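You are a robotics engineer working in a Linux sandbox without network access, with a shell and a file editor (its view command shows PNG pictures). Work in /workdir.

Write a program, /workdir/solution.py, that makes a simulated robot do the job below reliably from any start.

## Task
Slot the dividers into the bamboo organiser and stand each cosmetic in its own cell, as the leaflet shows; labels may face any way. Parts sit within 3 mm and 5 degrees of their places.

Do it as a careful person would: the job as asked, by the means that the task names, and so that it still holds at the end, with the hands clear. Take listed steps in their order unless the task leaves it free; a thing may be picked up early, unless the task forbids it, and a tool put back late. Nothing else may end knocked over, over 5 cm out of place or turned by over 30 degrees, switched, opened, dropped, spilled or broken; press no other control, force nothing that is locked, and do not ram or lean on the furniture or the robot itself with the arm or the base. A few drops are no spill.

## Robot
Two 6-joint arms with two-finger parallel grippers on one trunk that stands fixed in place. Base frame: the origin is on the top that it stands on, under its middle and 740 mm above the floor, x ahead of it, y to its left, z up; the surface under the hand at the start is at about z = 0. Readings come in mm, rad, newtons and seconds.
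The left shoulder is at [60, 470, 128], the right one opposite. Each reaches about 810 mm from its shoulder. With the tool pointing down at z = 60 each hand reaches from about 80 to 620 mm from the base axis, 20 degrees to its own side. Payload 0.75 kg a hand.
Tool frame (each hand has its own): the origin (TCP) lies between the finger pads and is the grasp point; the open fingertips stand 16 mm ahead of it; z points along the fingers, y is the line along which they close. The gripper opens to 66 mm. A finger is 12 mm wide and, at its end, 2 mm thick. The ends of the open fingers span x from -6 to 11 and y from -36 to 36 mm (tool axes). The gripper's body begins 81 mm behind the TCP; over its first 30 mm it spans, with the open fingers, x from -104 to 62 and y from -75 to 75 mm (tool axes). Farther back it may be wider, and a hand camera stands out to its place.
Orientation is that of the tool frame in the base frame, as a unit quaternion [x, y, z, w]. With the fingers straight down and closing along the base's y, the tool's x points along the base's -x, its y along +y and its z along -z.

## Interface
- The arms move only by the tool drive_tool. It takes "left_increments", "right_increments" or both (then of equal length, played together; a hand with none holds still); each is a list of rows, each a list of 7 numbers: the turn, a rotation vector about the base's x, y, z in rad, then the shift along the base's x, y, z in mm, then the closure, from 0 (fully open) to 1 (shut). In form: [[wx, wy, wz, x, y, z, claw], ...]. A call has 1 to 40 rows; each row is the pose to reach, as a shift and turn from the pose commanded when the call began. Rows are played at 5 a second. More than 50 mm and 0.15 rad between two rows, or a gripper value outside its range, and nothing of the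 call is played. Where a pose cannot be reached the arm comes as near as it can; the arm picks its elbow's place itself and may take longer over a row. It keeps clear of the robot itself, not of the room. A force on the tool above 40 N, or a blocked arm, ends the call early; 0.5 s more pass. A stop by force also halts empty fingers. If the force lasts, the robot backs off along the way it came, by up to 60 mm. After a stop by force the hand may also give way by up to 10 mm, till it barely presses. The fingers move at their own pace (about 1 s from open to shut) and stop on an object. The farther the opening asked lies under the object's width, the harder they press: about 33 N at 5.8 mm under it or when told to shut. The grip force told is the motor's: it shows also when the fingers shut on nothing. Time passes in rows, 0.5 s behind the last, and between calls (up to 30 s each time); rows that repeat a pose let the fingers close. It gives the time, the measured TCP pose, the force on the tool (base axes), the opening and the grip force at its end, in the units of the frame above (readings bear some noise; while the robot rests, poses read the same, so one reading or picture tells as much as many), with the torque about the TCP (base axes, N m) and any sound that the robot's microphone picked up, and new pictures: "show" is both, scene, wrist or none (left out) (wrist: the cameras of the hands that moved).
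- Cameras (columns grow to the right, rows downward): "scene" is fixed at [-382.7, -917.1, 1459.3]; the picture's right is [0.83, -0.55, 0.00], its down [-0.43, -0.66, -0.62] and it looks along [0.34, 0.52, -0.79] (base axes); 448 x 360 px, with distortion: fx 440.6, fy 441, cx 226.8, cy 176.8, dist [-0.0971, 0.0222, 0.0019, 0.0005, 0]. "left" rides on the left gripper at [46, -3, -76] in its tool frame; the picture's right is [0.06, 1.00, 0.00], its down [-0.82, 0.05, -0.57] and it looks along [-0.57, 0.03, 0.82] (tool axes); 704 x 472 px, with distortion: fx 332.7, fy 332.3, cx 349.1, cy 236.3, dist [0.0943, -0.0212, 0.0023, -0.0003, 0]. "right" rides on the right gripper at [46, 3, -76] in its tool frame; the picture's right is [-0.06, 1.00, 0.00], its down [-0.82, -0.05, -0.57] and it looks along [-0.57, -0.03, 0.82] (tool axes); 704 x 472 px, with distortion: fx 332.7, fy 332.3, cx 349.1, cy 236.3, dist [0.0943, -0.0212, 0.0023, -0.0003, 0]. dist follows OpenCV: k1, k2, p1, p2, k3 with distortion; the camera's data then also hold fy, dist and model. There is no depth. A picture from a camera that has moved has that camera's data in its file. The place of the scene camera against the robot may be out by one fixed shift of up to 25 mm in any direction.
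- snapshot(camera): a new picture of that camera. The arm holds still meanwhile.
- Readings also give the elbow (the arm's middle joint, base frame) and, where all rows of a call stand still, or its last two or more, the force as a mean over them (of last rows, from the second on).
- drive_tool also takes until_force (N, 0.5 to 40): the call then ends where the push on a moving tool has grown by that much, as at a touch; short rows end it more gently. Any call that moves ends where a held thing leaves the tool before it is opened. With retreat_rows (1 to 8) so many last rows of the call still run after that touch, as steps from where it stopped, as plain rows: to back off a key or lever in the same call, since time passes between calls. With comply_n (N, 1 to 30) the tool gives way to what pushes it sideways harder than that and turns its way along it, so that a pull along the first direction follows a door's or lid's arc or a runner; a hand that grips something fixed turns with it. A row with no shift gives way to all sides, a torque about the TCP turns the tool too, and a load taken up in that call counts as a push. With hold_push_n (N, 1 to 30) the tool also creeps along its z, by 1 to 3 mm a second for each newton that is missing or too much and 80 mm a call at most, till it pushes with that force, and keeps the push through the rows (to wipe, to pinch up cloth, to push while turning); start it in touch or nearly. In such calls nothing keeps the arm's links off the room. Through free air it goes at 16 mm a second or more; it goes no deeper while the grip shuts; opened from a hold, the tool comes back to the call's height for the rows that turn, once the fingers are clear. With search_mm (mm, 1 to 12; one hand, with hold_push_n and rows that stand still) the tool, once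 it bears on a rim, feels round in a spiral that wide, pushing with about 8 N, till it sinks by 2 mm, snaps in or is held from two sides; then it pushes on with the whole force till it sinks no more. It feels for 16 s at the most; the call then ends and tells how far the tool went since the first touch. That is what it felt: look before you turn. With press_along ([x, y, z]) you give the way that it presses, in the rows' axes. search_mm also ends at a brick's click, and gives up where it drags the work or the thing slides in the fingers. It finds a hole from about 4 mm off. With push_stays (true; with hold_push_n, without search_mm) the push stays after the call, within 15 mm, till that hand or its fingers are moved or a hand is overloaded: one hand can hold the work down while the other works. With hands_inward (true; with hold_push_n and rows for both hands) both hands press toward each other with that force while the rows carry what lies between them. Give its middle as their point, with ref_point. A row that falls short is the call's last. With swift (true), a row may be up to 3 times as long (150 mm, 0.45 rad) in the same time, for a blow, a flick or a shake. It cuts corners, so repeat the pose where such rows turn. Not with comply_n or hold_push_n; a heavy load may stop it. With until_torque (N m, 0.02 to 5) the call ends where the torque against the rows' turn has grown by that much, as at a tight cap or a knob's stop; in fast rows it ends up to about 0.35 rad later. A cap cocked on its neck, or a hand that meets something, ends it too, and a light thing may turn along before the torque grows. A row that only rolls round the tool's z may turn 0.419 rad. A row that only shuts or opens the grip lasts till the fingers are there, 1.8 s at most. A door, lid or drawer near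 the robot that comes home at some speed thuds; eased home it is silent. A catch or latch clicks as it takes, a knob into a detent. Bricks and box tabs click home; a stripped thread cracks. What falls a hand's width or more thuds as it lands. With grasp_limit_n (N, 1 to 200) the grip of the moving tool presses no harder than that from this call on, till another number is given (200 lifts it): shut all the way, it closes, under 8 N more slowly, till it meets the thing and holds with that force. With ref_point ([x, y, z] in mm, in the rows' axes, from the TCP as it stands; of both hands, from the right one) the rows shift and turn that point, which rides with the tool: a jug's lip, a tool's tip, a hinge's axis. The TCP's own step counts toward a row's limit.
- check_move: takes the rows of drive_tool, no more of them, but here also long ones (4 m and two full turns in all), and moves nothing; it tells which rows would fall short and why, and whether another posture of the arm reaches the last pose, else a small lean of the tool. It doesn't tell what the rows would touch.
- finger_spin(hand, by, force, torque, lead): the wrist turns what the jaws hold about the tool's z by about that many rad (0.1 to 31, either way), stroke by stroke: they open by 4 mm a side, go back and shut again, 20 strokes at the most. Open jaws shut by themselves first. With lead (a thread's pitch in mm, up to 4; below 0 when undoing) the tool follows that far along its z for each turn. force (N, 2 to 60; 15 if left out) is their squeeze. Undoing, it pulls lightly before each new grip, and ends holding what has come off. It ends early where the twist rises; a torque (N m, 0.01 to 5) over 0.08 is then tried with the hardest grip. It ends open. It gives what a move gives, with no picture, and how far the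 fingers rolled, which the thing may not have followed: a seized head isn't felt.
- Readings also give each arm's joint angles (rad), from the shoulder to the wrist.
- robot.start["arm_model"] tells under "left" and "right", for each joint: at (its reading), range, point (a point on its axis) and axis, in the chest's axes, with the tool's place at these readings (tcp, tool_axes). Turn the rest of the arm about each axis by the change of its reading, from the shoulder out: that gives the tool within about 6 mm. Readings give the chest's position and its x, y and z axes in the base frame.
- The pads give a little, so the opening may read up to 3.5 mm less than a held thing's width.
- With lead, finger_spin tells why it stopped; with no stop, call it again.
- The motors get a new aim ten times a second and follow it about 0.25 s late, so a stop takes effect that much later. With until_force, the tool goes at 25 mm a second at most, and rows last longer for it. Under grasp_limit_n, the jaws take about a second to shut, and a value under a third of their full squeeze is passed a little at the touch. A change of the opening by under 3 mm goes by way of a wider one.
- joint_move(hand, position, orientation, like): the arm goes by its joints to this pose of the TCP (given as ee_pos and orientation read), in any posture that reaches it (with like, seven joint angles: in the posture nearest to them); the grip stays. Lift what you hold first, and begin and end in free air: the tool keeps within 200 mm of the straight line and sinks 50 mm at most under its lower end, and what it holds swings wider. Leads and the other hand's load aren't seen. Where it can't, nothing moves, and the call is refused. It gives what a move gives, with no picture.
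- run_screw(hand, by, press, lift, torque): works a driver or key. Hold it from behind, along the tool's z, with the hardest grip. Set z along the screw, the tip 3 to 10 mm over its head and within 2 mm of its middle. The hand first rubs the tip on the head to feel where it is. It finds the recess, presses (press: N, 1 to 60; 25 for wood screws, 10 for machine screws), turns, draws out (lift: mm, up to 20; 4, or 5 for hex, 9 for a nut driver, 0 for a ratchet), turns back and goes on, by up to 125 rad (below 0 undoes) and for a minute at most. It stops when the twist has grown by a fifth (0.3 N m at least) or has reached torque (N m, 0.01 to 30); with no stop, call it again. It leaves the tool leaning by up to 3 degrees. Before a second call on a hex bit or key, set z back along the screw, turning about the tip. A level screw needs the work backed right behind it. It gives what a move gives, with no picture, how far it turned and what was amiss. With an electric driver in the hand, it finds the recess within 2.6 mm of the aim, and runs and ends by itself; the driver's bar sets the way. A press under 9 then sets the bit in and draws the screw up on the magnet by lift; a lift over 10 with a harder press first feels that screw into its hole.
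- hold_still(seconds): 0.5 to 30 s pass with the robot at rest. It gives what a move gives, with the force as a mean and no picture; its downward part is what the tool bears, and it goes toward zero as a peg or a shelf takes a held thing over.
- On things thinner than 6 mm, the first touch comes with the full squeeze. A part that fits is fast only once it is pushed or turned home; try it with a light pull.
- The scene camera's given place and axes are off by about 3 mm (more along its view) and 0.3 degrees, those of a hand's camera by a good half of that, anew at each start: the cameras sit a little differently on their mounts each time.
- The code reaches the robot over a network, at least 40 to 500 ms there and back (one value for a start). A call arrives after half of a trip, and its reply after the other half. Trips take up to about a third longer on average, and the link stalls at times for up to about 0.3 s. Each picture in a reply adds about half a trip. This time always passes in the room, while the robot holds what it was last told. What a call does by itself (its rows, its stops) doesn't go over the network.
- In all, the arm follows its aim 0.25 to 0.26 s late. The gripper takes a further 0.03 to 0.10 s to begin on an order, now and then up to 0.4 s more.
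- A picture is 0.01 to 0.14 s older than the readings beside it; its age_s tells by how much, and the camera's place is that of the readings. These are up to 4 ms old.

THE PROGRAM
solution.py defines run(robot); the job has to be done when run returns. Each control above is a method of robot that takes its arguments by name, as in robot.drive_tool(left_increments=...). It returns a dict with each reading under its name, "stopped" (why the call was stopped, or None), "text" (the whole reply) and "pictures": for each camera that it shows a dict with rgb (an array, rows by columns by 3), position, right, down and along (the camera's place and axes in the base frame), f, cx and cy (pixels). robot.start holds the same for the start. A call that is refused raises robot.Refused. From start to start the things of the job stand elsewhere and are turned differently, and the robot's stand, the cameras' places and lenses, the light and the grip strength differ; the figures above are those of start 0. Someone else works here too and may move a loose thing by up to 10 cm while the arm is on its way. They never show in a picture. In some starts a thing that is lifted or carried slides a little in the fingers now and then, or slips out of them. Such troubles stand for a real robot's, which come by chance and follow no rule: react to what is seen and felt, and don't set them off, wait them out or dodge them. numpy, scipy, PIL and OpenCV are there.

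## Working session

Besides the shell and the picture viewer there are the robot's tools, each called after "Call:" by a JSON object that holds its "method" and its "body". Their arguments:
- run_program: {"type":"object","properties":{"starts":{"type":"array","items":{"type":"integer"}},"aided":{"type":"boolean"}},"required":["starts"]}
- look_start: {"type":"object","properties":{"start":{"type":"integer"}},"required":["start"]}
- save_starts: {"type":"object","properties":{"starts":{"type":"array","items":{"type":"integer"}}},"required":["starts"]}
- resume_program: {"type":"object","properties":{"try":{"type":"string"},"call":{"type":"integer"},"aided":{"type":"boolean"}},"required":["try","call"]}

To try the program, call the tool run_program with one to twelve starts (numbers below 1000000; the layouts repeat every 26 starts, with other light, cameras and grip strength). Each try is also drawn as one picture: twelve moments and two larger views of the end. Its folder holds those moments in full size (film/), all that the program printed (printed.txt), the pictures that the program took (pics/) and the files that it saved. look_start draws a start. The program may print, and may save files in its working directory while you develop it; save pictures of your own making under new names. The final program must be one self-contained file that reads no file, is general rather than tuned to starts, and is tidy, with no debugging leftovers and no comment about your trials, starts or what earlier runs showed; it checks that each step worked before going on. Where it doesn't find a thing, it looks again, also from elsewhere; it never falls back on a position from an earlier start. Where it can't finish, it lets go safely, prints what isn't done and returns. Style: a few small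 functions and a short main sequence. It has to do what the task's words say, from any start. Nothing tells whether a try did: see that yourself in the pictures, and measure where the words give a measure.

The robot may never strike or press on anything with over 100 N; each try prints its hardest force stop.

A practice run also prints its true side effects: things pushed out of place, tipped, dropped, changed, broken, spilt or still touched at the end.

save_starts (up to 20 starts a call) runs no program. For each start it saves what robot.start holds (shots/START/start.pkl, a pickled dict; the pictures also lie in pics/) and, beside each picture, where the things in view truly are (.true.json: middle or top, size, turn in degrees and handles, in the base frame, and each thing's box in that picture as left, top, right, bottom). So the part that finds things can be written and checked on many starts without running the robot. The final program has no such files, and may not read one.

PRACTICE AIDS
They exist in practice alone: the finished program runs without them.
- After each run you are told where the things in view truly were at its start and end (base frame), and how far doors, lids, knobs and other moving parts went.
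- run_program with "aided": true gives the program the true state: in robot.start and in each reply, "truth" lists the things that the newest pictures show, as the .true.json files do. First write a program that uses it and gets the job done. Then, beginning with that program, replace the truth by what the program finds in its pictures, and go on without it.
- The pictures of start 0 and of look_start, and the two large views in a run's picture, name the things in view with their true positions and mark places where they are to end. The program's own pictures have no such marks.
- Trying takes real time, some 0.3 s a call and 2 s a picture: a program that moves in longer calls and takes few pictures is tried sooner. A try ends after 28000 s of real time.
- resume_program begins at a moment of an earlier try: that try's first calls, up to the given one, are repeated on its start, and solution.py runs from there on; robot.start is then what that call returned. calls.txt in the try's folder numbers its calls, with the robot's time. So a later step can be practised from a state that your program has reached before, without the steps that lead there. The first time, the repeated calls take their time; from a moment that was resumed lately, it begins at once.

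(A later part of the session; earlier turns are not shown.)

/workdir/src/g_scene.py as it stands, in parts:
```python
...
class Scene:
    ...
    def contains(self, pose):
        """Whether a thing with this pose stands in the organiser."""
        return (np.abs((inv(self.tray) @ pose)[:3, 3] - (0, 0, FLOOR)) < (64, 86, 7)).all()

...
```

Call:
{"method": "run_program", "body": {"starts": [0,5,15,17,2,14]}}

```text
start 0: the program ran to its end; ended at 471 s after 232 calls; force stops 0; side effects: og primer is still touched; picture: runs/016_start0/film.png
truly, at the start (base frame, mm): long divider middle [203.0, 263.0, 26.0], turned -90.0 degrees; long divider middle [257.0, 263.0, 26.0], turned -90.0 degrees; short divider middle [311.0, 263.0, 26.0], turned -90.0 degrees; short divider middle [365.0, 263.0, 26.0], turned -90.0 degrees; short divider middle [419.0, 263.0, 26.0], turned -90.0 degrees; primer bottle middle [329.0, -229.0, 58.0], turned 86.0 degrees; face mist middle [216.0, -402.0, 54.0], turned 23.0 degrees; lip gloss middle [347.0, -297.0, 57.0], turned -90.0 degrees; kabuki brush middle [116.0, -39.0, 46.0], turned -19.0 degrees; red lipstick middle [108.0, -104.0, 38.0], turned 119.0 degrees; pink lipstick middle [157.0, 74.0, 38.0], turned 67.0 degrees; orange lipstick middle [188.0, 123.0, 46.0], turned -39.0 degrees; blush stick middle [247.0, -174.0, 43.0], turned -34.0 degrees; blue nail varnish middle [97.0, -261.0, 14.0], turned -93.0 degrees; green nail varnish middle [432.0, -302.0, 45.0], turned 120.0 degrees; yellow nail varnish middle [333.0, -151.0, 45.0], turned 14.0 degrees
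truly, at the end (base frame, mm): long divider middle [315.0, 20.0, 34.0], turned -89.0 degrees; long divider middle [271.0, 19.0, 34.0], turned -89.0 degrees; short divider middle [293.0, 20.0, 34.0], turned -179.0 degrees; short divider middle [294.0, -24.0, 34.0], turned -180.0 degrees; short divider middle [293.0, 64.0, 34.0], turned -179.0 degrees; primer bottle middle [338.0, 87.0, 120.0], turned -123.0 degrees; face mist middle [216.0, -402.0, 54.0], turned 23.0 degrees; lip gloss middle [347.0, -297.0, 57.0], turned -90.0 degrees; kabuki brush middle [116.0, -39.0, 46.0], turned -19.0 degrees; red lipstick middle [108.0, -104.0, 38.0], turned 119.0 degrees; pink lipstick middle [157.0, 74.0, 38.0], turned 67.0 degrees; orange lipstick middle [188.0, 123.0, 46.0], turned -39.0 degrees; blush stick middle [247.0, -174.0, 43.0], turned -34.0 degrees; blue nail varnish middle [97.0, -261.0, 14.0], turned -93.0 degrees; green nail varnish middle [432.0, -302.0, 45.0], turned 120.0 degrees; yellow nail varnish middle [333.0, -151.0, 45.0], turned 14.0 degrees
 5)] * self.scene.contains(self.goal) + [(2.2, 0.8, 1.6)]
             ~~~~~~~~~~~~~~~~~~~~~~~~~~~~~^~~~~~~~~~~~~~~~~~~~~~~~~~~~~~~~
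TypeError: can't multiply sequence by non-int of type 'numpy.bool'

calls 232 pics 70 cpu 32 real 661

start 5: the program ran to its end; ended at 525 s after 201 calls; force stops 0; side effects: og primer is still touched; picture: runs/016_start5/film.png
truly, at the start (base frame, mm): long divider middle [203.0, 213.0, 26.0], turned -90.0 degrees; long divider middle [257.0, 213.0, 26.0], turned -90.0 degrees; short divider middle [311.0, 213.0, 26.0], turned -90.0 degrees; short divider middle [365.0, 213.0, 26.0], turned -90.0 degrees; short divider middle [419.0, 213.0, 26.0], turned -90.0 degrees; primer bottle middle [442.0, -336.0, 58.0], turned -132.0 degrees; face mist middle [405.0, -158.0, 62.0], turned -117.0 degrees; lip gloss middle [347.0, -347.0, 57.0], turned -90.0 degrees; kabuki brush middle [116.0, 12.0, 46.0], turned 14.0 degrees; red lipstick middle [285.0, -349.0, 46.0], turned 45.0 degrees; pink lipstick middle [231.0, -452.0, 38.0], turned 140.0 degrees; orange lipstick middle [177.0, -412.0, 38.0], turned 174.0 degrees; blush stick middle [224.0, -245.0, 43.0], turned 121.0 degrees; blue nail varnish middle [288.0, -421.0, 37.0], turned 76.0 degrees; green nail varnish middle [292.0, -180.0, 45.0], turned 2.0 degrees; yellow nail varnish middle [406.0, -74.0, 45.0], turned -173.0 degrees
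truly, at the end (base frame, mm): long divider middle [318.0, -33.0, 34.0], turned 90.0 degrees; long divider middle [274.0, -33.0, 34.0], turned 90.0 degrees; short divider middle [296.0, -77.0, 34.0], turned -180.0 degrees; short divider middle [296.0, -33.0, 34.0], turned 180.0 degrees; short divider middle [296.0, 11.0, 34.0], turned -180.0 degrees; primer bottle middle [343.0, 33.0, 117.0], turned -11.0 degrees; face mist middle [405.0, -158.0, 62.0], turned -117.0 degrees; lip gloss middle [347.0, -347.0, 57.0], turned -90.0 degrees; kabuki brush middle [116.0, 12.0, 46.0], turned 14.0 degrees; red lipstick middle [285.0, -349.0, 46.0], turned 45.0 degrees; pink lipstick middle [231.0, -452.0, 38.0], turned 140.0 degrees; orange lipstick middle [177.0, -412.0, 38.0], turned 174.0 degrees; blush stick middle [224.0, -245.0, 43.0], turned 121.0 degrees; blue nail varnish middle [288.0, -421.0, 37.0], turned 76.0 degrees; green nail varnish middle [292.0, -180.0, 45.0], turned 2.0 degrees; yellow nail varnish middle [406.0, -74.0, 45.0], turned -173.0 degrees
 5)] * self.scene.contains(self.goal) + [(2.2, 0.8, 1.6)]
             ~~~~~~~~~~~~~~~~~~~~~~~~~~~~~^~~~~~~~~~~~~~~~~~~~~~~~~~~~~~~~
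TypeError: can't multiply sequence by non-int of type 'numpy.bool'

calls 201 pics 58 cpu 25 real 669

start 15: the program ran to its end; ended at 199 s after 85 calls; force stops 0; side effects: none; picture: runs/016_start15/film.png
truly, at the start (base frame, mm): long divider middle [253.0, 263.0, 26.0], turned -90.0 degrees; long divider middle [307.0, 263.0, 26.0], turned -90.0 degrees; short divider middle [361.0, 263.0, 26.0], turned -90.0 degrees; short divider middle [415.0, 263.0, 26.0], turned -90.0 degrees; short divider middle [469.0, 263.0, 26.0], turned -90.0 degrees; primer bottle middle [386.0, -219.0, 58.0], turned -46.0 degrees; face mist middle [488.0, -94.0, 62.0], turned -140.0 degrees; lip gloss middle [397.0, -297.0, 57.0], turned -90.0 degrees; kabuki brush middle [489.0, 162.0, 54.0], turned 157.0 degrees; red lipstick middle [121.0, -271.0, 38.0], turned 111.0 degrees; pink lipstick middle [174.0, 77.0, 11.0], turned 90.0 degrees; blush stick middle [276.0, -387.0, 14.0], turned 179.0 degrees; blue nail varnish middle [571.0, -283.0, 37.0], turned -141.0 degrees; green nail varnish middle [227.0, -20.0, 45.0], turned -101.0 degrees; yellow nail varnish middle [492.0, -326.0, 45.0], turned 20.0 degrees; bamboo organiser middle [345.0, 18.0, 28.0], turned -90.0 degrees
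truly, at the end (base frame, mm): long divider middle [220.0, 285.0, 10.0], turned -90.0 degrees; long divider middle [307.0, 263.0, 26.0], turned -90.0 degrees; short divider middle [361.0, 263.0, 26.0], turned -90.0 degrees; short divider middle [415.0, 263.0, 26.0], turned -90.0 degrees; short divider middle [469.0, 263.0, 26.0], turned -90.0 degrees; primer bottle middle [386.0, -219.0, 58.0], turned -46.0 degrees; face mist middle [488.0, -94.0, 62.0], turned -140.0 degrees; lip gloss middle [397.0, -297.0, 57.0], turned -90.0 degrees; kabuki brush middle [489.0, 162.0, 54.0], turned 157.0 degrees; red lipstick middle [121.0, -271.0, 38.0], turned 111.0 degrees; pink lipstick middle [174.0, 77.0, 11.0], turned 90.0 degrees; orange lipstick middle [173.0, 138.0, 11.0], turned -92.0 degrees; blush stick middle [276.0, -387.0, 14.0], turned 179.0 degrees; blue nail varnish middle [571.0, -283.0, 37.0], turned -141.0 degrees; green nail varnish middle [227.0, -20.0, 45.0], turned -101.0 degrees; yellow nail varnish middle [492.0, -326.0, 45.0], turned 20.0 degrees
Trouble: the left arm stopped short (stopped in row 8 (left hand): the held thing left the tool; the commanded pose is now the measured one)
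"solution.py", line 1301, in run
    take_stock(scene, arms)
    ~~~~~~~~~~^^^^^^^^^^^^^
  File "solution.py", line 1271, in take_stock
    raise SystemError("divider gone")
SystemError: divider gone

calls 85 pics 33 cpu 12 real 219

start 17: the program ran to its end; ended at 423 s after 182 calls; force stops 0; side effects: og primer is still touched; picture: runs/016_start17/film.png
truly, at the start (base frame, mm): long divider middle [253.0, 263.0, 26.0], turned -90.0 degrees; long divider middle [307.0, 263.0, 26.0], turned -90.0 degrees; short divider middle [361.0, 263.0, 26.0], turned -90.0 degrees; short divider middle [415.0, 263.0, 26.0], turned -90.0 degrees; short divider middle [469.0, 263.0, 26.0], turned -90.0 degrees; primer bottle middle [491.0, -29.0, 58.0], turned -105.0 degrees; face mist middle [456.0, 55.0, 62.0], turned -4.0 degrees; lip gloss middle [397.0, -297.0, 57.0], turned -90.0 degrees; kabuki brush middle [265.0, -122.0, 54.0], turned -70.0 degrees; red lipstick middle [178.0, 104.0, 38.0], turned -74.0 degrees; pink lipstick middle [141.0, -106.0, 38.0], turned 21.0 degrees; orange lipstick middle [436.0, -267.0, 46.0], turned 160.0 degrees; blush stick middle [283.0, -197.0, 43.0], turned 88.0 degrees; blue nail varnish middle [359.0, -389.0, 31.0], turned 18.0 degrees; green nail varnish middle [176.0, -333.0, 37.0], turned 157.0 degrees; yellow nail varnish middle [412.0, -389.0, 34.0], turned -12.0 degrees
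truly, at the end (base frame, mm): long divider middle [367.0, 19.0, 34.0], turned 90.0 degrees; long divider middle [323.0, 19.0, 34.0], turned -90.0 degrees; short divider middle [345.0, -24.0, 34.0], turned 0.0 degrees; short divider middle [345.0, 19.0, 34.0], turned 0.0 degrees; short divider middle [345.0, 63.0, 34.0], turned 180.0 degrees; primer bottle middle [391.0, 85.0, 119.0], turned -30.0 degrees; face mist middle [456.0, 55.0, 62.0], turned -4.0 degrees; lip gloss middle [397.0, -297.0, 57.0], turned -90.0 degrees; kabuki brush middle [265.0, -122.0, 54.0], turned -70.0 degrees; red lipstick middle [178.0, 104.0, 38.0], turned -74.0 degrees; pink lipstick middle [141.0, -106.0, 38.0], turned 21.0 degrees; orange lipstick middle [436.0, -267.0, 46.0], turned 160.0 degrees; blush stick middle [283.0, -197.0, 43.0], turned 88.0 degrees; blue nail varnish middle [359.0, -389.0, 31.0], turned 18.0 degrees; green nail varnish middle [176.0, -333.0, 37.0], turned 157.0 degrees; yellow nail varnish middle [412.0, -389.0, 34.0], turned -12.0 degrees
 5)] * self.scene.contains(self.goal) + [(2.2, 0.8, 1.6)]
             ~~~~~~~~~~~~~~~~~~~~~~~~~~~~~^~~~~~~~~~~~~~~~~~~~~~~~~~~~~~~~
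TypeError: can't multiply sequence by non-int of type 'numpy.bool'

calls 182 pics 54 cpu 23 real 549

start 2: the program ran to its end; ended at 434 s after 202 calls; force stops 0; side effects: og primer is still touched; picture: runs/016_start2/film.png
truly, at the start (base frame, mm): long divider middle [253.0, 263.0, 26.0], turned -90.0 degrees; long divider middle [307.0, 263.0, 26.0], turned -90.0 degrees; short divider middle [361.0, 263.0, 26.0], turned -90.0 degrees; short divider middle [415.0, 263.0, 26.0], turned -90.0 degrees; short divider middle [469.0, 263.0, 26.0], turned -90.0 degrees; primer bottle middle [481.0, -141.0, 58.0], turned 111.0 degrees; face mist middle [458.0, 34.0, 62.0], turned -39.0 degrees; lip gloss middle [397.0, -297.0, 57.0], turned -90.0 degrees; kabuki brush middle [446.0, -379.0, 40.0], turned 51.0 degrees; red lipstick middle [190.0, 104.0, 38.0], turned -163.0 degrees; pink lipstick middle [301.0, -234.0, 46.0], turned 45.0 degrees; orange lipstick middle [457.0, -78.0, 46.0], turned -179.0 degrees; blush stick middle [168.0, -113.0, 35.0], turned -57.0 degrees; blue nail varnish middle [347.0, -112.0, 45.0], turned -114.0 degrees; green nail varnish middle [234.0, -392.0, 37.0], turned -47.0 degrees; yellow nail varnish middle [359.0, -258.0, 45.0], turned -88.0 degrees
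truly, at the end (base frame, mm): long divider middle [367.0, 18.0, 34.0], turned 90.0 degrees; long divider middle [323.0, 19.0, 34.0], turned -90.0 degrees; short divider middle [346.0, 18.0, 34.0], turned 180.0 degrees; short divider middle [345.0, -25.0, 34.0], turned 0.0 degrees; short divider middle [345.0, 62.0, 34.0], turned 180.0 degrees; primer bottle middle [391.0, 84.0, 119.0], turned 156.0 degrees; face mist middle [458.0, 34.0, 62.0], turned -39.0 degrees; lip gloss middle [397.0, -297.0, 57.0], turned -90.0 degrees; kabuki brush middle [446.0, -379.0, 40.0], turned 52.0 degrees; red lipstick middle [190.0, 104.0, 38.0], turned -163.0 degrees; pink lipstick middle [301.0, -234.0, 46.0], turned 45.0 degrees; orange lipstick middle [457.0, -78.0, 46.0], turned -179.0 degrees; blush stick middle [168.0, -113.0, 35.0], turned -57.0 degrees; blue nail varnish middle [347.0, -112.0, 45.0], turned -114.0 degrees; green nail varnish middle [234.0, -392.0, 37.0], turned -47.0 degrees; yellow nail varnish middle [359.0, -258.0, 45.0], turned -88.0 degrees
 5)] * self.scene.contains(self.goal) + [(2.2, 0.8, 1.6)]
             ~~~~~~~~~~~~~~~~~~~~~~~~~~~~~^~~~~~~~~~~~~~~~~~~~~~~~~~~~~~~~
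TypeError: can't multiply sequence by non-int of type 'numpy.bool'

calls 202 pics 58 cpu 25 real 621

start 14: the program ran to its end; ended at 406 s after 176 calls; force stops 0; side effects: og primer is still touched; picture: runs/016_start14/film.png
truly, at the start (base frame, mm): long divider middle [253.0, 313.0, 26.0], turned -90.0 degrees; long divider middle [307.0, 313.0, 26.0], turned -90.0 degrees; short divider middle [361.0, 313.0, 26.0], turned -90.0 degrees; short divider middle [415.0, 313.0, 26.0], turned -90.0 degrees; short divider middle [469.0, 313.0, 26.0], turned -90.0 degrees; primer bottle middle [104.0, -206.0, 50.0], turned 119.0 degrees; face mist middle [166.0, -4.0, 15.0], turned -90.0 degrees; lip gloss middle [397.0, -247.0, 57.0], turned -90.0 degrees; kabuki brush middle [203.0, 64.0, 46.0], turned -66.0 degrees; red lipstick middle [89.0, -58.0, 38.0], turned 66.0 degrees; pink lipstick middle [120.0, 26.0, 38.0], turned 173.0 degrees; orange lipstick middle [238.0, -269.0, 46.0], turned -58.0 degrees; blush stick middle [401.0, -90.0, 43.0], turned 75.0 degrees; blue nail varnish middle [342.0, -320.0, 37.0], turned -90.0 degrees; green nail varnish middle [124.0, 175.0, 37.0], turned 96.0 degrees; yellow nail varnish middle [231.0, -168.0, 45.0], turned -19.0 degrees
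truly, at the end (base frame, mm): long divider middle [366.0, 72.0, 34.0], turned -90.0 degrees; long divider middle [321.0, 72.0, 34.0], turned -90.0 degrees; short divider middle [343.0, 28.0, 34.0], turned 180.0 degrees; short divider middle [344.0, 72.0, 34.0], turned 180.0 degrees; short divider middle [344.0, 116.0, 34.0], turned 180.0 degrees; primer bottle middle [387.0, 141.0, 119.0], turned -58.0 degrees; face mist middle [166.0, 1.0, 15.0], turned -90.0 degrees; lip gloss middle [397.0, -247.0, 57.0], turned -90.0 degrees; kabuki brush middle [203.0, 64.0, 46.0], turned -66.0 degrees; red lipstick middle [89.0, -58.0, 38.0], turned 66.0 degrees; pink lipstick middle [120.0, 26.0, 38.0], turned 173.0 degrees; orange lipstick middle [238.0, -269.0, 46.0], turned -58.0 degrees; blush stick middle [401.0, -90.0, 43.0], turned 75.0 degrees; green nail varnish middle [124.0, 175.0, 37.0], turned 96.0 degrees; yellow nail varnish middle [231.0, -168.0, 45.0], turned -19.0 degrees; bamboo organiser middle [343.0, 72.0, 28.0], turned -90.0 degrees
 5)] * self.scene.contains(self.goal) + [(2.2, 0.8, 1.6)]
             ~~~~~~~~~~~~~~~~~~~~~~~~~~~~~^~~~~~~~~~~~~~~~~~~~~~~~~~~~~~~~
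TypeError: can't multiply sequence by non-int of type 'numpy.bool'

calls 176 pics 54 cpu 22 real 531
```

```bash
cd /workdir; sed -i 's/        return (np.abs((inv(self.tray) @ pose)\[:3, 3\] - (0, 0, FLOOR)) < (64, 86, 7)).all()/        return all(np.abs((inv(self.tray) @ pose)[:3, 3] - (0, 0, FLOOR)) < (64, 86, 7))/' src/g_scene.py; grep -n "def contains" -A3 src/g_scene.py; grep -v "refit\|route\|pin " runs/016_start15/notes.txt | sed 's/  */ /g' | cut -c1-150 | sed -n 4,12p; for s in 0 5 17 2 14; do echo == $s; grep "MOVE\|BLOCKED\|PLACED\|TROUBLE\|in hand primer" runs/016_start$s/notes.txt | sed 's/  */ /g' | cut -c1-110; done
```

```text
63:    def contains(self, pose):
64-        """Whether a thing with this pose stands in the organiser."""
65-        return all(np.abs((inv(self.tray) @ pose)[:3, 3] - (0, 0, FLOOR)) < (64, 86, 7))
66-
[36] missing []
[36] MOVE long divider left 42.45 [255.45 262.83 8. ] [368.53 17.4 16. ] [0. 0. 0.]
[39] confirm long divider 1.09 0.89 1.09 [-0. 0. -0.05 -0.29 0.24 -0. ]
[43] gripped long divider 3.20 4 [ 0.01 -0.19 -0.05 0.31 -0.28 -0.53] [ 0.4 -1.7 0.3]
[45] TROUBLE the left arm stopped short (stopped in row 8 (left hand): the held thing left the tool; the commanded pose is now the measured one)
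[85] confirm long divider 0.43 0.23 0.43 [ 0. -0. 0.35 0.79 -1.02 -0. ]
[85] confirm long divider 0.97 0.77 0.97 [ 0. 0. 0.04 -0. 0.04 0. ]
[85] confirm short divider 0.83 0.63 0.83 [ 0. 0. 0.02 -0.1 -0.17 0. ]
[85] confirm short divider 0.88 0.68 0.88 [ 0. 0. -0.01 -0.08 -0.67 0. ]
== 0
[36] MOVE long divider left 42.45 [203.37 261.64 8. ] [317.2 16.16 16. ] [0. 0. 0.]
[57] BLOCKED
[77] PLACED long divider True [ 0. -0. -0.1 0.24 -2.1 -0. ]
[77] MOVE long divider left 42.45 [257.43 261.33 8. ] [270.91 17.94 16. ] [0. 0. 0.]
[105] PLACED long divider True [ 0. -0. 0.23 -0.04 -3.21 0. ]
[105] MOVE short divider left 34.49 [365.66 261.04 8. ] [293.81 -25.32 16. ] [0. 0. 0.]
[125] BLOCKED
[138] BLOCKED
[158] PLACED short divider True [ 0. -0. -0.66 -2.6 -0.69 -0. ]
[158] MOVE short divider left 34.57 [311.54 261.58 8. ] [293. 19.39 16. ] [0. 0. 0.]
[175] BLOCKED
[197] PLACED short divider True [-0. 0. -0.26 -2.72 -0.68 -0. ]
[197] MOVE short divider left 34.65 [419.69 261.16 8. ] [292.69 63.12 16. ] [0. 0. 0.]
[219] PLACED short divider True [ 0. 0. 0.93 -3.07 0.4 -0. ]
[219] MOVE primer right 38.07 [ 328.88 -231.05 8. ] [336.6 85.53 16. ] [ 0. 20. 20.]
[232] in hand primer [0.72 0.66] 0.64 [ 0.16 -0.09 -0.06 -0.27 -0.07 -0.37] 24.90
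== 5
[36] MOVE long divider left 42.45 [202.2 213.35 8. ] [317.88 -31.08 16. ] [0. 0. 0.]
[66] PLACED long divider True [ 0. -0. 0.12 0.95 -2.29 0. ]
[66] MOVE long divider left 42.45 [256.25 213.66 8. ] [273.67 -31.46 16. ] [0. 0. 0.]
[94] BLOCKED
[112] PLACED long divider True [ 0. -0. 0.27 0.47 -1.04 -0. ]
[112] MOVE short divider left 33.25 [310.3 214.21 8. ] [297.3 -75.63 16. ] [ 0. 10. 10.]
[138] PLACED short divider True [ 0. -0. -0.23 -1.86 -0.95 -0. ]
[138] MOVE short divider left 35.28 [364.37 214.49 8. ] [296.65 -31.4 16. ] [0. 0. 0.]
[164] PLACED short divider True [ 0. -0. -0.3 -1.42 -0.35 0. ]
[164] MOVE short divider left 35.19 [418.4 215.03 8. ] [296.39 12.57 16. ] [0. 0. 0.]
[188] PLACED short divider True [-0. -0. -0.42 -0.44 -0.41 0. ]
[188] MOVE primer right 40.52 [ 444.83 -334.72 8. ] [340.02 34.58 16. ] [ 0. 10. 10.]
[201] in hand primer [0.74 0.64] 0.67 [ 0.47 0.28 -0.09 -0.14 -0.34 -0.24] 24.70
== 17
[36] MOVE long divider left 42.45 [251.62 263.37 8. ] [364.95 17.86 16. ] [0. 0. 0.]
[63] PLACED long divider True [-0. -0. -0.15 -0.19 -2.15 -0. ]
[63] MOVE long divider left 42.45 [305.63 263.21 8. ] [320.49 19.24 16. ] [0. 0. 0.]
[90] PLACED long divider True [-0. -0. -0.01 0.54 -0.45 0. ]
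[90] MOVE short divider left 34.18 [359.65 263.47 8. ] [341.55 -24.33 16. ] [0. 0. 0.]
[115] PLACED short divider True [ 0. 0. -0.55 -1.13 0.81 -0. ]
[115] MOVE short divider left 34.19 [413.75 263.41 8. ] [341.96 19.77 16. ] [0. 0. 0.]
[143] PLACED short divider True [-0. 0. -0.42 0.68 -0.68 0. ]
[143] MOVE short divider left 34.27 [467.8 263.28 8. ] [342.33 63.75 16. ] [0. 0. 0.]
[170] PLACED short divider True [ 0. 0. 0.73 -3.32 -0.44 -0. ]
[170] MOVE primer right 35.85 [488.83 -29.42 8. ] [386.54 85.58 16. ] [ 0. 30. 30.]
[182] in hand primer [0.76 0.63] 0.65 [-0. -0.84 -0.01 0.38 -0.14 -0.21] 24.80
== 2
[36] MOVE long divider left 40.05 [260.88 260.6 8. ] [373.02 14.53 16. ] [0. 0. 0.]
[65] PLACED long divider True [ 0. -0. 0. 1.05 1.26 0. ]
[65] MOVE long divider left 42.45 [314.82 260.15 8. ] [328.42 15.96 16. ] [0. 0. 0.]
[90] PLACED long divider True [ 0. -0. -0.03 1.03 0.48 0. ]
[90] MOVE short divider left 34.60 [422.89 259.49 8. ] [349.67 -28.08 16. ] [0. 0. 0.]
[111] BLOCKED
[134] PLACED short divider True [ 0. -0. -0.26 -3.17 0.12 -0. ]
[134] MOVE short divider left 35.43 [368.79 259.92 8. ] [350.52 15.76 16. ] [0. 0. 0.]
[164] PLACED short divider True [ 0. -0. -0.03 0.32 -0.68 -0. ]
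[164] MOVE short divider left 35.43 [476.99 259.03 8. ] [351.7 60.31 16. ] [0. 0. 0.]
[189] PLACED short divider True [ 0. 0. 0.23 -3.27 -0.53 -0. ]
[189] MOVE primer right 35.85 [ 485.79 -145.38 8. ] [395.26 81.41 16. ] [ 0. 30. 30.]
[202] in hand primer [0.72 0.4 ] 0.56 [-0.14 0.2 0.08 -1.26 -0.15 0.13] 24.80
== 14
[36] MOVE long divider left 42.45 [246.13 317.01 8. ] [362.4 72.9 16. ] [0. 0. 0.]
[63] PLACED long divider True [-0. -0. -0.12 1.28 -0.36 -0. ]
[63] MOVE long divider left 42.45 [300.01 317.51 8. ] [316.65 75.67 16. ] [0. 0. 0.]
[87] PLACED long divider True [ 0. -0. -0.03 1. -0.38 0. ]
[87] MOVE short divider left 35.52 [353.94 318.13 8. ] [338.79 33. 16. ] [0. 0. 0.]
[113] PLACED short divider True [ 0. 0. -0.01 -0.52 -0.7 -0. ]
[113] MOVE short divider left 35.61 [408.13 318.29 8. ] [337.98 77.85 16. ] [0. 0. 0.]
[138] PLACED short divider True [-0. 0. -0.02 0.63 -0.72 0. ]
[138] MOVE short divider left 35.70 [462.28 318.56 8. ] [338.22 121.36 16. ] [0. 0. 0.]
[164] PLACED short divider True [ 0. 0. -0.3 0.44 0.03 0. ]
[164] MOVE primer left 33.02 [ 101.29 -203.97 -0. ] [382.19 143.29 16. ] [ 0. 40. 40.]
[176] in hand primer [0.83 0.78] 0.77 [-0.47 -4.06 0.37 0.43 0.02 0.66] 24.80
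```

View /workdir/runs/016_start15/film.png

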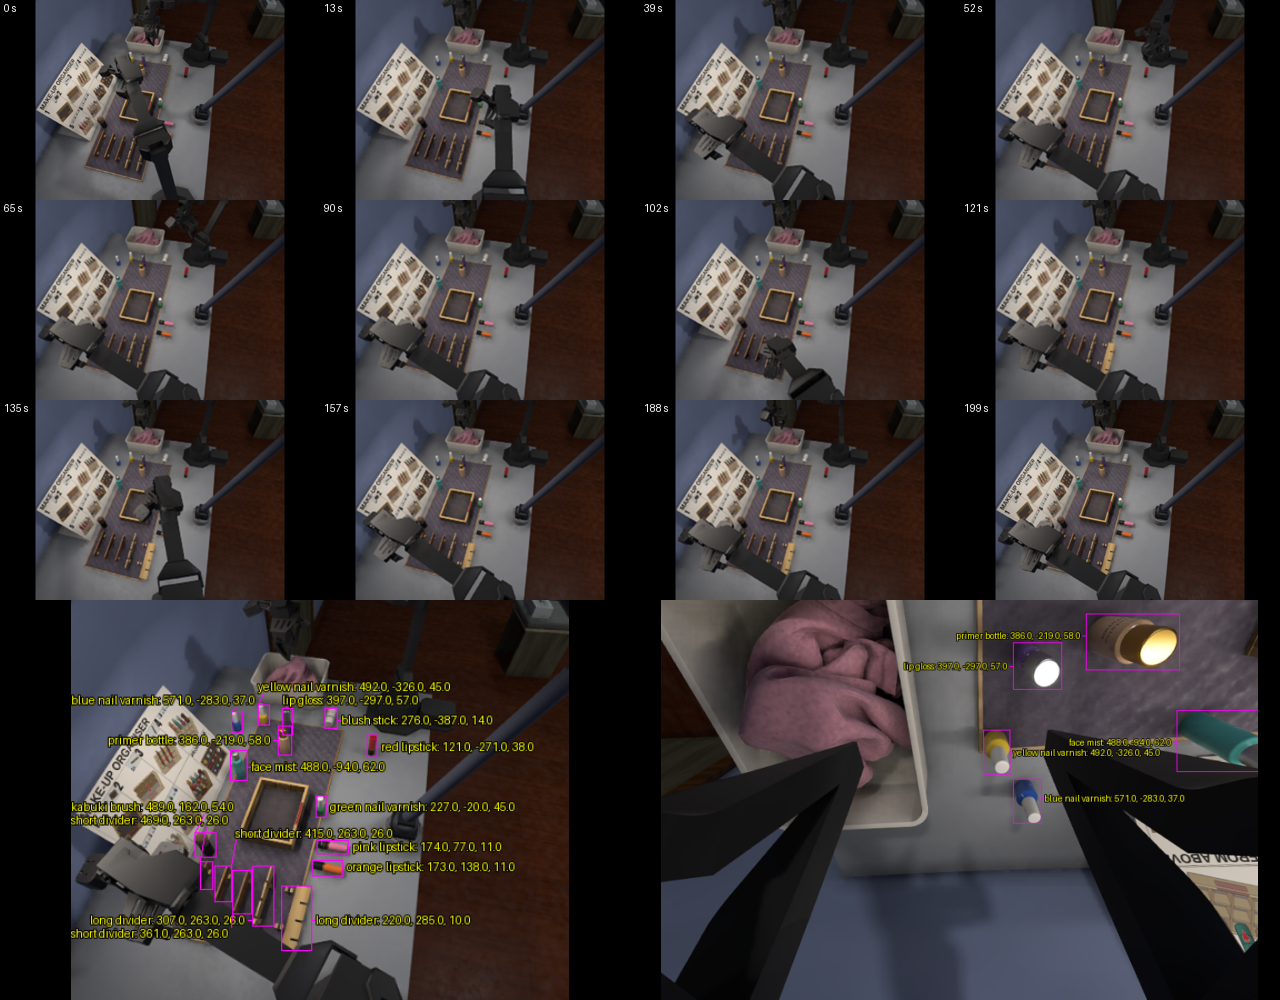

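```bash
cd /workdir; for s in 0 5 2; do echo == $s; grep -v "refit\|route\|pin \|in hand\|confirm" runs/016_start$s/notes.txt | grep -B9 -A1 "BLOCKED" | grep -v "^--" | sed 's/  */ /g; s/\[ /[/g' | cut -c1-90; done; echo; grep -h "lower\|trimmed\|home" runs/016_start17/notes.txt | sed 's/  */ /g; s/\[ /[/g' | cut -c1-90
```

```text
== 0
[36] MOVE long divider left 42.45 [203.37 261.64 8. ] [317.2 16.16 16. ] [0. 0. 0.]
[43] gripped long divider 3.00 4 [-0.43 0.1 0.26 0.17 -0.74 -0.37] [-2.1 -0.4 1.1]
[48] watched [2.22 0.15 0.16 -0.72 -2.57 53.22] [3. -4.5 -0.3]
[52] slot [-4.89 -0.39 -0.18 0.51 -1.74 43.44] [-1.2 3.9 -1.4]
[53] slot [-5.15 -0.06 -0.18 0.08 -2.11 36.97] [1.8 -3.9 0. ]
[54] slot [-5.49 -0.06 -0.37 -0.53 -0.31 35.35] [0.8 -1.1 -1.4]
[55] slot [-0.18 -0.08 0.04 0.6 0.38 25.89] [0.8 -2.2 -0.2]
[57] lock left [0.01 -0.01 -0.01 -1.79 0.67 -3.05] [0.39]
[57] watched [-3.88 -0.07 -0.57 0.03 -0.19 26.56] [0.8 -2.2 -0.2]
[57] BLOCKED
[60] watched [-3.77 0.17 -0.62 -1.23 -0.96 55.62] [2.5 -3.4 -0.9]
[115] lock left [-0.01 0.01 0.01 -1.06 0.2 -0.02] [0.76]
[115] watched [0.08 -1.39 0.08 -42.76 -0.45 56.48] [-0.6 1.1 -1.3]
[120] slot [-0.18 -6.47 -0.05 1.59 -0.49 42.84] [1.4 -3.2 0.2]
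[121] slot [-0.29 -7.05 -0.07 2.28 -1.62 36.86] [5.5 -8.6 1.8]
[122] slot [-0.14 -6.8 0.04 -4.72 -0.75 37.29] [-6.8 10.6 -2.6]
[123] slot [-0.34 -0.53 -0.58 -4.55 -2.11 32.31] [-9.6 14.6 0. ]
[125] lock right [-0. 0. 0.01 -0.98 0.3 0.34] [0.92]
[125] lock left [-0.04 -0.02 0. -5.83 -0.4 0.75] [0.2]
[125] watched [-0.28 0.13 -0.17 41.88 -1.14 33.39] [-9.6 14.6 0. ]
[125] BLOCKED
[128] lock left [0. -0.02 0.02 4.31 0.51 1.44] [0.68]
[128] watched [-0.26 3.16 0.06 41.97 -2.41 51.24] [8.7 -14. 1.2]
[133] slot [0.16 -6.94 0. 1.88 0.19 43.2 ] [-1.7 1.9 -0.6]
[134] slot [0.16 -6.92 -0.14 1.17 0.95 35.8 ] [-0.2 2.4 -2.2]
[135] slot [0.08 -6.94 0.1 -1.11 -0.06 36.33] [3.2 -7.5 1.1]
[136] slot [0.01 -0.18 0.15 -1.66 0.54 28.05] [-4. 10.1 -1.8]
[138] lock left [0.05 -0.01 -0.02 -2.99 -1.24 -4.18] [0.17]
[138] watched [0.11 -2.82 0.28 -0.23 1.13 27.69] [-4. 10.1 -1.8]
[138] BLOCKED
[141] lock left [0.01 -0.01 0.01 -0.28 -0.62 0.09] [0.55]
[169] lock left [-0.01 0. 0.01 1.4 0.99 -0.07] [0.74]
[169] watched [0.03 2.81 -0.11 42.36 1.75 56.07] [4.7 -8.6 0.6]
[170] slot [0.09 -6.68 -0.06 1.75 -0.34 43.45] [2.1 -4. 0.8]
[171] slot [0.28 -6.84 -0.04 2.9 -0.06 37.32] [2.1 -2. 1.4]
[172] slot [0.08 -6.61 0.2 -2.7 0.61 36.32] [-0.8 4.9 -1.3]
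[173] slot [-0.05 -0.19 -0.02 -2.2 -1.1 30.36] [0.7 1. 4.2]
[175] lock right [-0. 0. 0.01 -1.12 0.54 0.4 ] [0.8]
[175] lock left [0.01 -0. 0.02 1.29 0.09 0.06] [0.64]
[175] watched [-0.05 3.74 -0.2 -45.31 -1.47 30.91] [0.7 1. 4.2]
[175] BLOCKED
[178] lock right [0.02 0.02 0.03 -6.52 -2.71 6.03] [0.69]
== 5
[80] watched [0.23 0.07 -0.28 1.95 -0.32 53.66] [-2.1 4.7 -3.4]
[84] slot [-5.13 0.24 0.06 0.55 -1.35 43.73] [1.3 -0.7 -1.1]
[85] slot [-4.78 -0.04 0.01 -0.12 -0.18 36.87] [-0.9 1.6 -2.5]
[86] slot [-5.3 -0.24 0.04 -0.43 0.49 34.5 ] [3.5 -10.5 0.4]
[87] slot [-0.44 -0.08 -0.11 -0.7 0.52 27.33] [-4.3 5.6 -2.3]
[89] watched [-0.42 -0.22 -0.04 0.48 0.84 27.79] [-4.3 5.6 -2.3]
[90] lower [-0.17 -0.06 -0.08 -0.4 -0.72 24.51] [-3.2 8.3 -1.4]
[93] trimmed [0.4 0.04 -0.09 -0.45 0.39 19.91] [-3.1 7. -2.7]
[94] home [-0.29 -0.3 -0.02 0.13 -1.04 2.43] [-0.4 -3.4 1.4]
[94] BLOCKED
[97] watched [-0.23 -0.5 -0.1 1.12 -1.18 62.48] [-6.7 16. -3.1]
== 2
[90] MOVE short divider left 34.60 [422.89 259.49 8. ] [349.67 -28.08 16. ] [0. 0. 0.]
[96] gripped short divider 3.20 4 [0.13 0.16 -0.02 0.46 -0.47 0.34] [1.1 -1.1 1.6]
[102] watched [0.65 -2.83 0.23 -1.35 1.76 51.34] [-0.5 -0.1 -3.2]
[106] slot [-0.15 -7.03 0.15 1.84 -0.49 44.23] [3.8 -7.2 0. ]
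[107] slot [0.33 -6.53 -0.29 -0.07 2.24 35.13] [-0.7 0.6 -1.2]
[108] slot [-0.29 -7.05 -0.19 -1.68 -0.68 35.37] [3.1 -6.7 -0.7]
[109] slot [0.01 -0.32 -0.34 -3.07 -0.53 27.56] [0.2 -2.7 -0.3]
[111] lock left [-0.1 -0.06 0.02 2.27 6.3 5.2 ] [0.44]
[111] watched [-0.05 1.57 -0.13 -3.92 -0.59 29.43] [0.2 -2.7 -0.3]
[111] BLOCKED
[114] watched [0.2 4.4 -0.21 -4.98 2.25 53.37] [-2.3 4.9 -2.5]

[58] lower [0.02 -0.2 -0.03 0.07 -0.16 23.87] [-8.7 14.3 -1.7]
[58] trimmed [0.02 -0.2 -0.03 0.07 -0.16 23.87] [-8.7 14.3 -1.7]
[59] home [-0.2 -0.23 -0.01 0.26 -0.26 -0.01] [-7.5 12.1 -1.9]
[84] lower [-0.01 -0.1 -0.11 -0.64 -0.62 20.62] [-0.1 -1.1 -0.1]
[85] trimmed [0.28 -0.31 0.15 -0.28 0.04 20.49] [5. -6.9 1.1]
[86] home [-0.04 -0.24 0.04 -0.27 -0.32 0.65] [1.4 -2.1 2.7]
[110] lower [-0.02 -0. 0.03 -0.06 0.53 23.19] [-5.9 10.5 -2.2]
[110] trimmed [-0.02 -0. 0.03 -0.06 0.53 23.19] [-5.9 10.5 -2.2]
[111] home [-0.24 -0.06 0.03 0.14 -0.27 0.28] [4.6 -11.1 4.1]
[137] lower [-0.27 -0.18 0.09 0.84 -1.84 21.53] [2.7 -6.8 1.6]
[138] trimmed [0.19 -0.07 -0.23 0.3 -0.58 21.41] [-0.6 1.5 -1.6]
[139] home [-0.51 -0.26 0.11 1.08 -2.52 0.31] [0.9 -2.7 3.2]
[164] lower [0.18 -0.19 -0.19 -0.52 -0.65 19.7 ] [-2. 2.2 -0.7]
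[165] trimmed [0.18 -0.28 -0.2 -0.33 -0.68 19.92] [-0.2 0.8 -0.4]
[166] home [-0.04 -0.14 -0.26 0.09 -1.15 -0.49] [1.5 -0.5 4.1]
```

```bash
cd /workdir; ls; ls src dev runs; wc -l src/*.py; cat dev/build.py; cat dev/wrap.py
```

```text
dev
pics
runs
shots
solution.py
src
start0
v
dev:
base_explore.py
build.py
calib.pkl
colours.pkl
cover.py
crop.py
edge.py
edges.pkl
fits.pkl
geo.py
kin.py
lib.py
m_div.py
m_obs.py
m_survey.py
mont.py
pics.py
plot.py
reg.py
t1.py
t10.py
t11.py
t12.py
t13.py
t14.py
t15.py
t16.py
t17.py
t18.py
t19.py
t2.py
t20.py
t21.py
t22.py
t23.py
t24.py
t25.py
t3.py
t4.py
t5.py
t6.py
t7.py
t8.py
t9.py
u1.py
u10.py
u11.py
u2.py
u3.py
u4.py
u5.py
u6.py
u7.py
u8.py
u9.py
w1.py
w2.py
w3.py
w4.py
w5.py
world0.pkl
world1.pkl
world10.pkl
world11.pkl
world14.pkl
world15.pkl
world17.pkl
world19.pkl
world2.pkl
world20.pkl
world21.pkl
world23.pkl
world4.pkl
world6.pkl
wrap.py
x1.py
x2.py
x3.py
x4.py
x5.py
x6.py
y1.py
y2.py
y3.py
y4.py
y5.py
y6.py
y7.py

runs:
002_start1
004_start0
005_start0
005_start12
006_start12
007_start0
007_start17
008_start0
008_start17
009_start1
009_start10
009_start11
009_start14
009_start15
009_start19
009_start2
009_start20
009_start21
009_start23
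009_start4
009_start6
010_start0
010_start2
011_start0
012_start0
012_start3
012_start5
013_start0
013_start3
013_start5
014_start0
014_start3
015_start0
015_start3
015_start5
015_start7
016_start0
016_start14
016_start15
016_start17
016_start2
016_start5

src:
a_core.py
b_arm.py
c_vision.py
d_kit.py
e_things.py
f_colour.py
g_scene.py
h_plan.py
i_handle.py
z_main.py
   77 src/a_core.py
  140 src/b_arm.py
  138 src/c_vision.py
   70 src/d_kit.py
  137 src/e_things.py
  110 src/f_colour.py
  170 src/g_scene.py
  192 src/h_plan.py
  173 src/i_handle.py
   80 src/z_main.py
 1287 total
"""build.py [main file] [--final]: concatenate the modules into solution.py"""
import sys,glob,re
args=[a for a in sys.argv[1:] if a[0]!='-']
files=sorted(glob.glob('/workdir/src/[a-y]_*.py'))+[args[0] if args else '/workdir/src/z_main.py']
text='\n\n\n'.join(open(f).read().strip('\n') for f in files)+'\n'
if '--final' in sys.argv: text=re.sub(r'(?m)^ *note\(.*\n','',text)
else:
    res=[a[9:].split(':') for a in sys.argv if a.startswith('--resume=')]
    text+='RESUME = %r\n'%((res[0][0],int(res[0][1])) if res else None,)+open('/workdir/dev/wrap.py').read()
compile(text,'solution.py','exec'); open('/workdir/solution.py','w').write(text); print(len(text.splitlines()),'lines')


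# ---------------------------------------------------------------- development log
import pickle as _pickle, time as _time, traceback as _traceback
_run = run


def _packed(reply):
    out = dict(reply)
    out["pictures"] = {k: {**p, "rgb": cv2.imencode(".png", p["rgb"])[1]} for k, p in (reply.get("pictures") or {}).items()}
    return out


def _unpacked(reply):
    return {**reply, "pictures": {k: {**p, "rgb": cv2.imdecode(p["rgb"], 1)} for k, p in reply["pictures"].items()}}


class _Logged:
    def __init__(self, robot):
        self._robot, self.start, self.Refused, self.calls, self.old = robot, robot.start, robot.Refused, [], []
        if RESUME:
            past = _pickle.load(open("/workdir/runs/%s/log.pkl" % RESUME[0], "rb"))
            self.start, self.old = _unpacked(past["start"]), past["calls"][:RESUME[1]]

    def __getattr__(self, name):
        def call(**args):
            if len(self.calls) < len(self.old):
                old = self.old[len(self.calls)]
                assert old[0] == name, ("replay differs", len(self.calls), old[0], name)
                self.calls.append(old)
                return _unpacked(old[2])
            reply = getattr(self._robot, name)(**args)
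            self.calls.append((name, args, _packed(reply)))
            return reply
        return call


_NOTES = []


SHOW = np.array([57.3, 57.3, 57.3, 1, 1, 1])


def note(*words, skip=False):
    if skip: return
    _NOTES.append("[%d] " % len(_LOG.calls) + " ".join(np.array2string(w, precision=2, suppress_small=True, max_line_width=250) if isinstance(w, np.ndarray) else "%.2f" % w if isinstance(w, float) else str(w) for w in words))


def run(robot):
    global _LOG
    _LOG = _Logged(robot)
    began = _time.process_time(), _time.time()
    try:
        _run(_LOG)
    except Exception:
        _NOTES.append(_traceback.format_exc())
        print(_traceback.format_exc()[-200:])
    finally:
        print("calls %d pics %d cpu %.0f real %.0f" % (len(_LOG.calls), sum(len(c[2]["pictures"]) for c in _LOG.calls), _time.process_time() - began[0], _time.time() - began[1]))
        _pickle.dump(dict(start=_packed(robot.start), calls=_LOG.calls), open("log.pkl", "wb"))
        open("notes.txt", "w").write("\n".join(_NOTES) + "\n")
```

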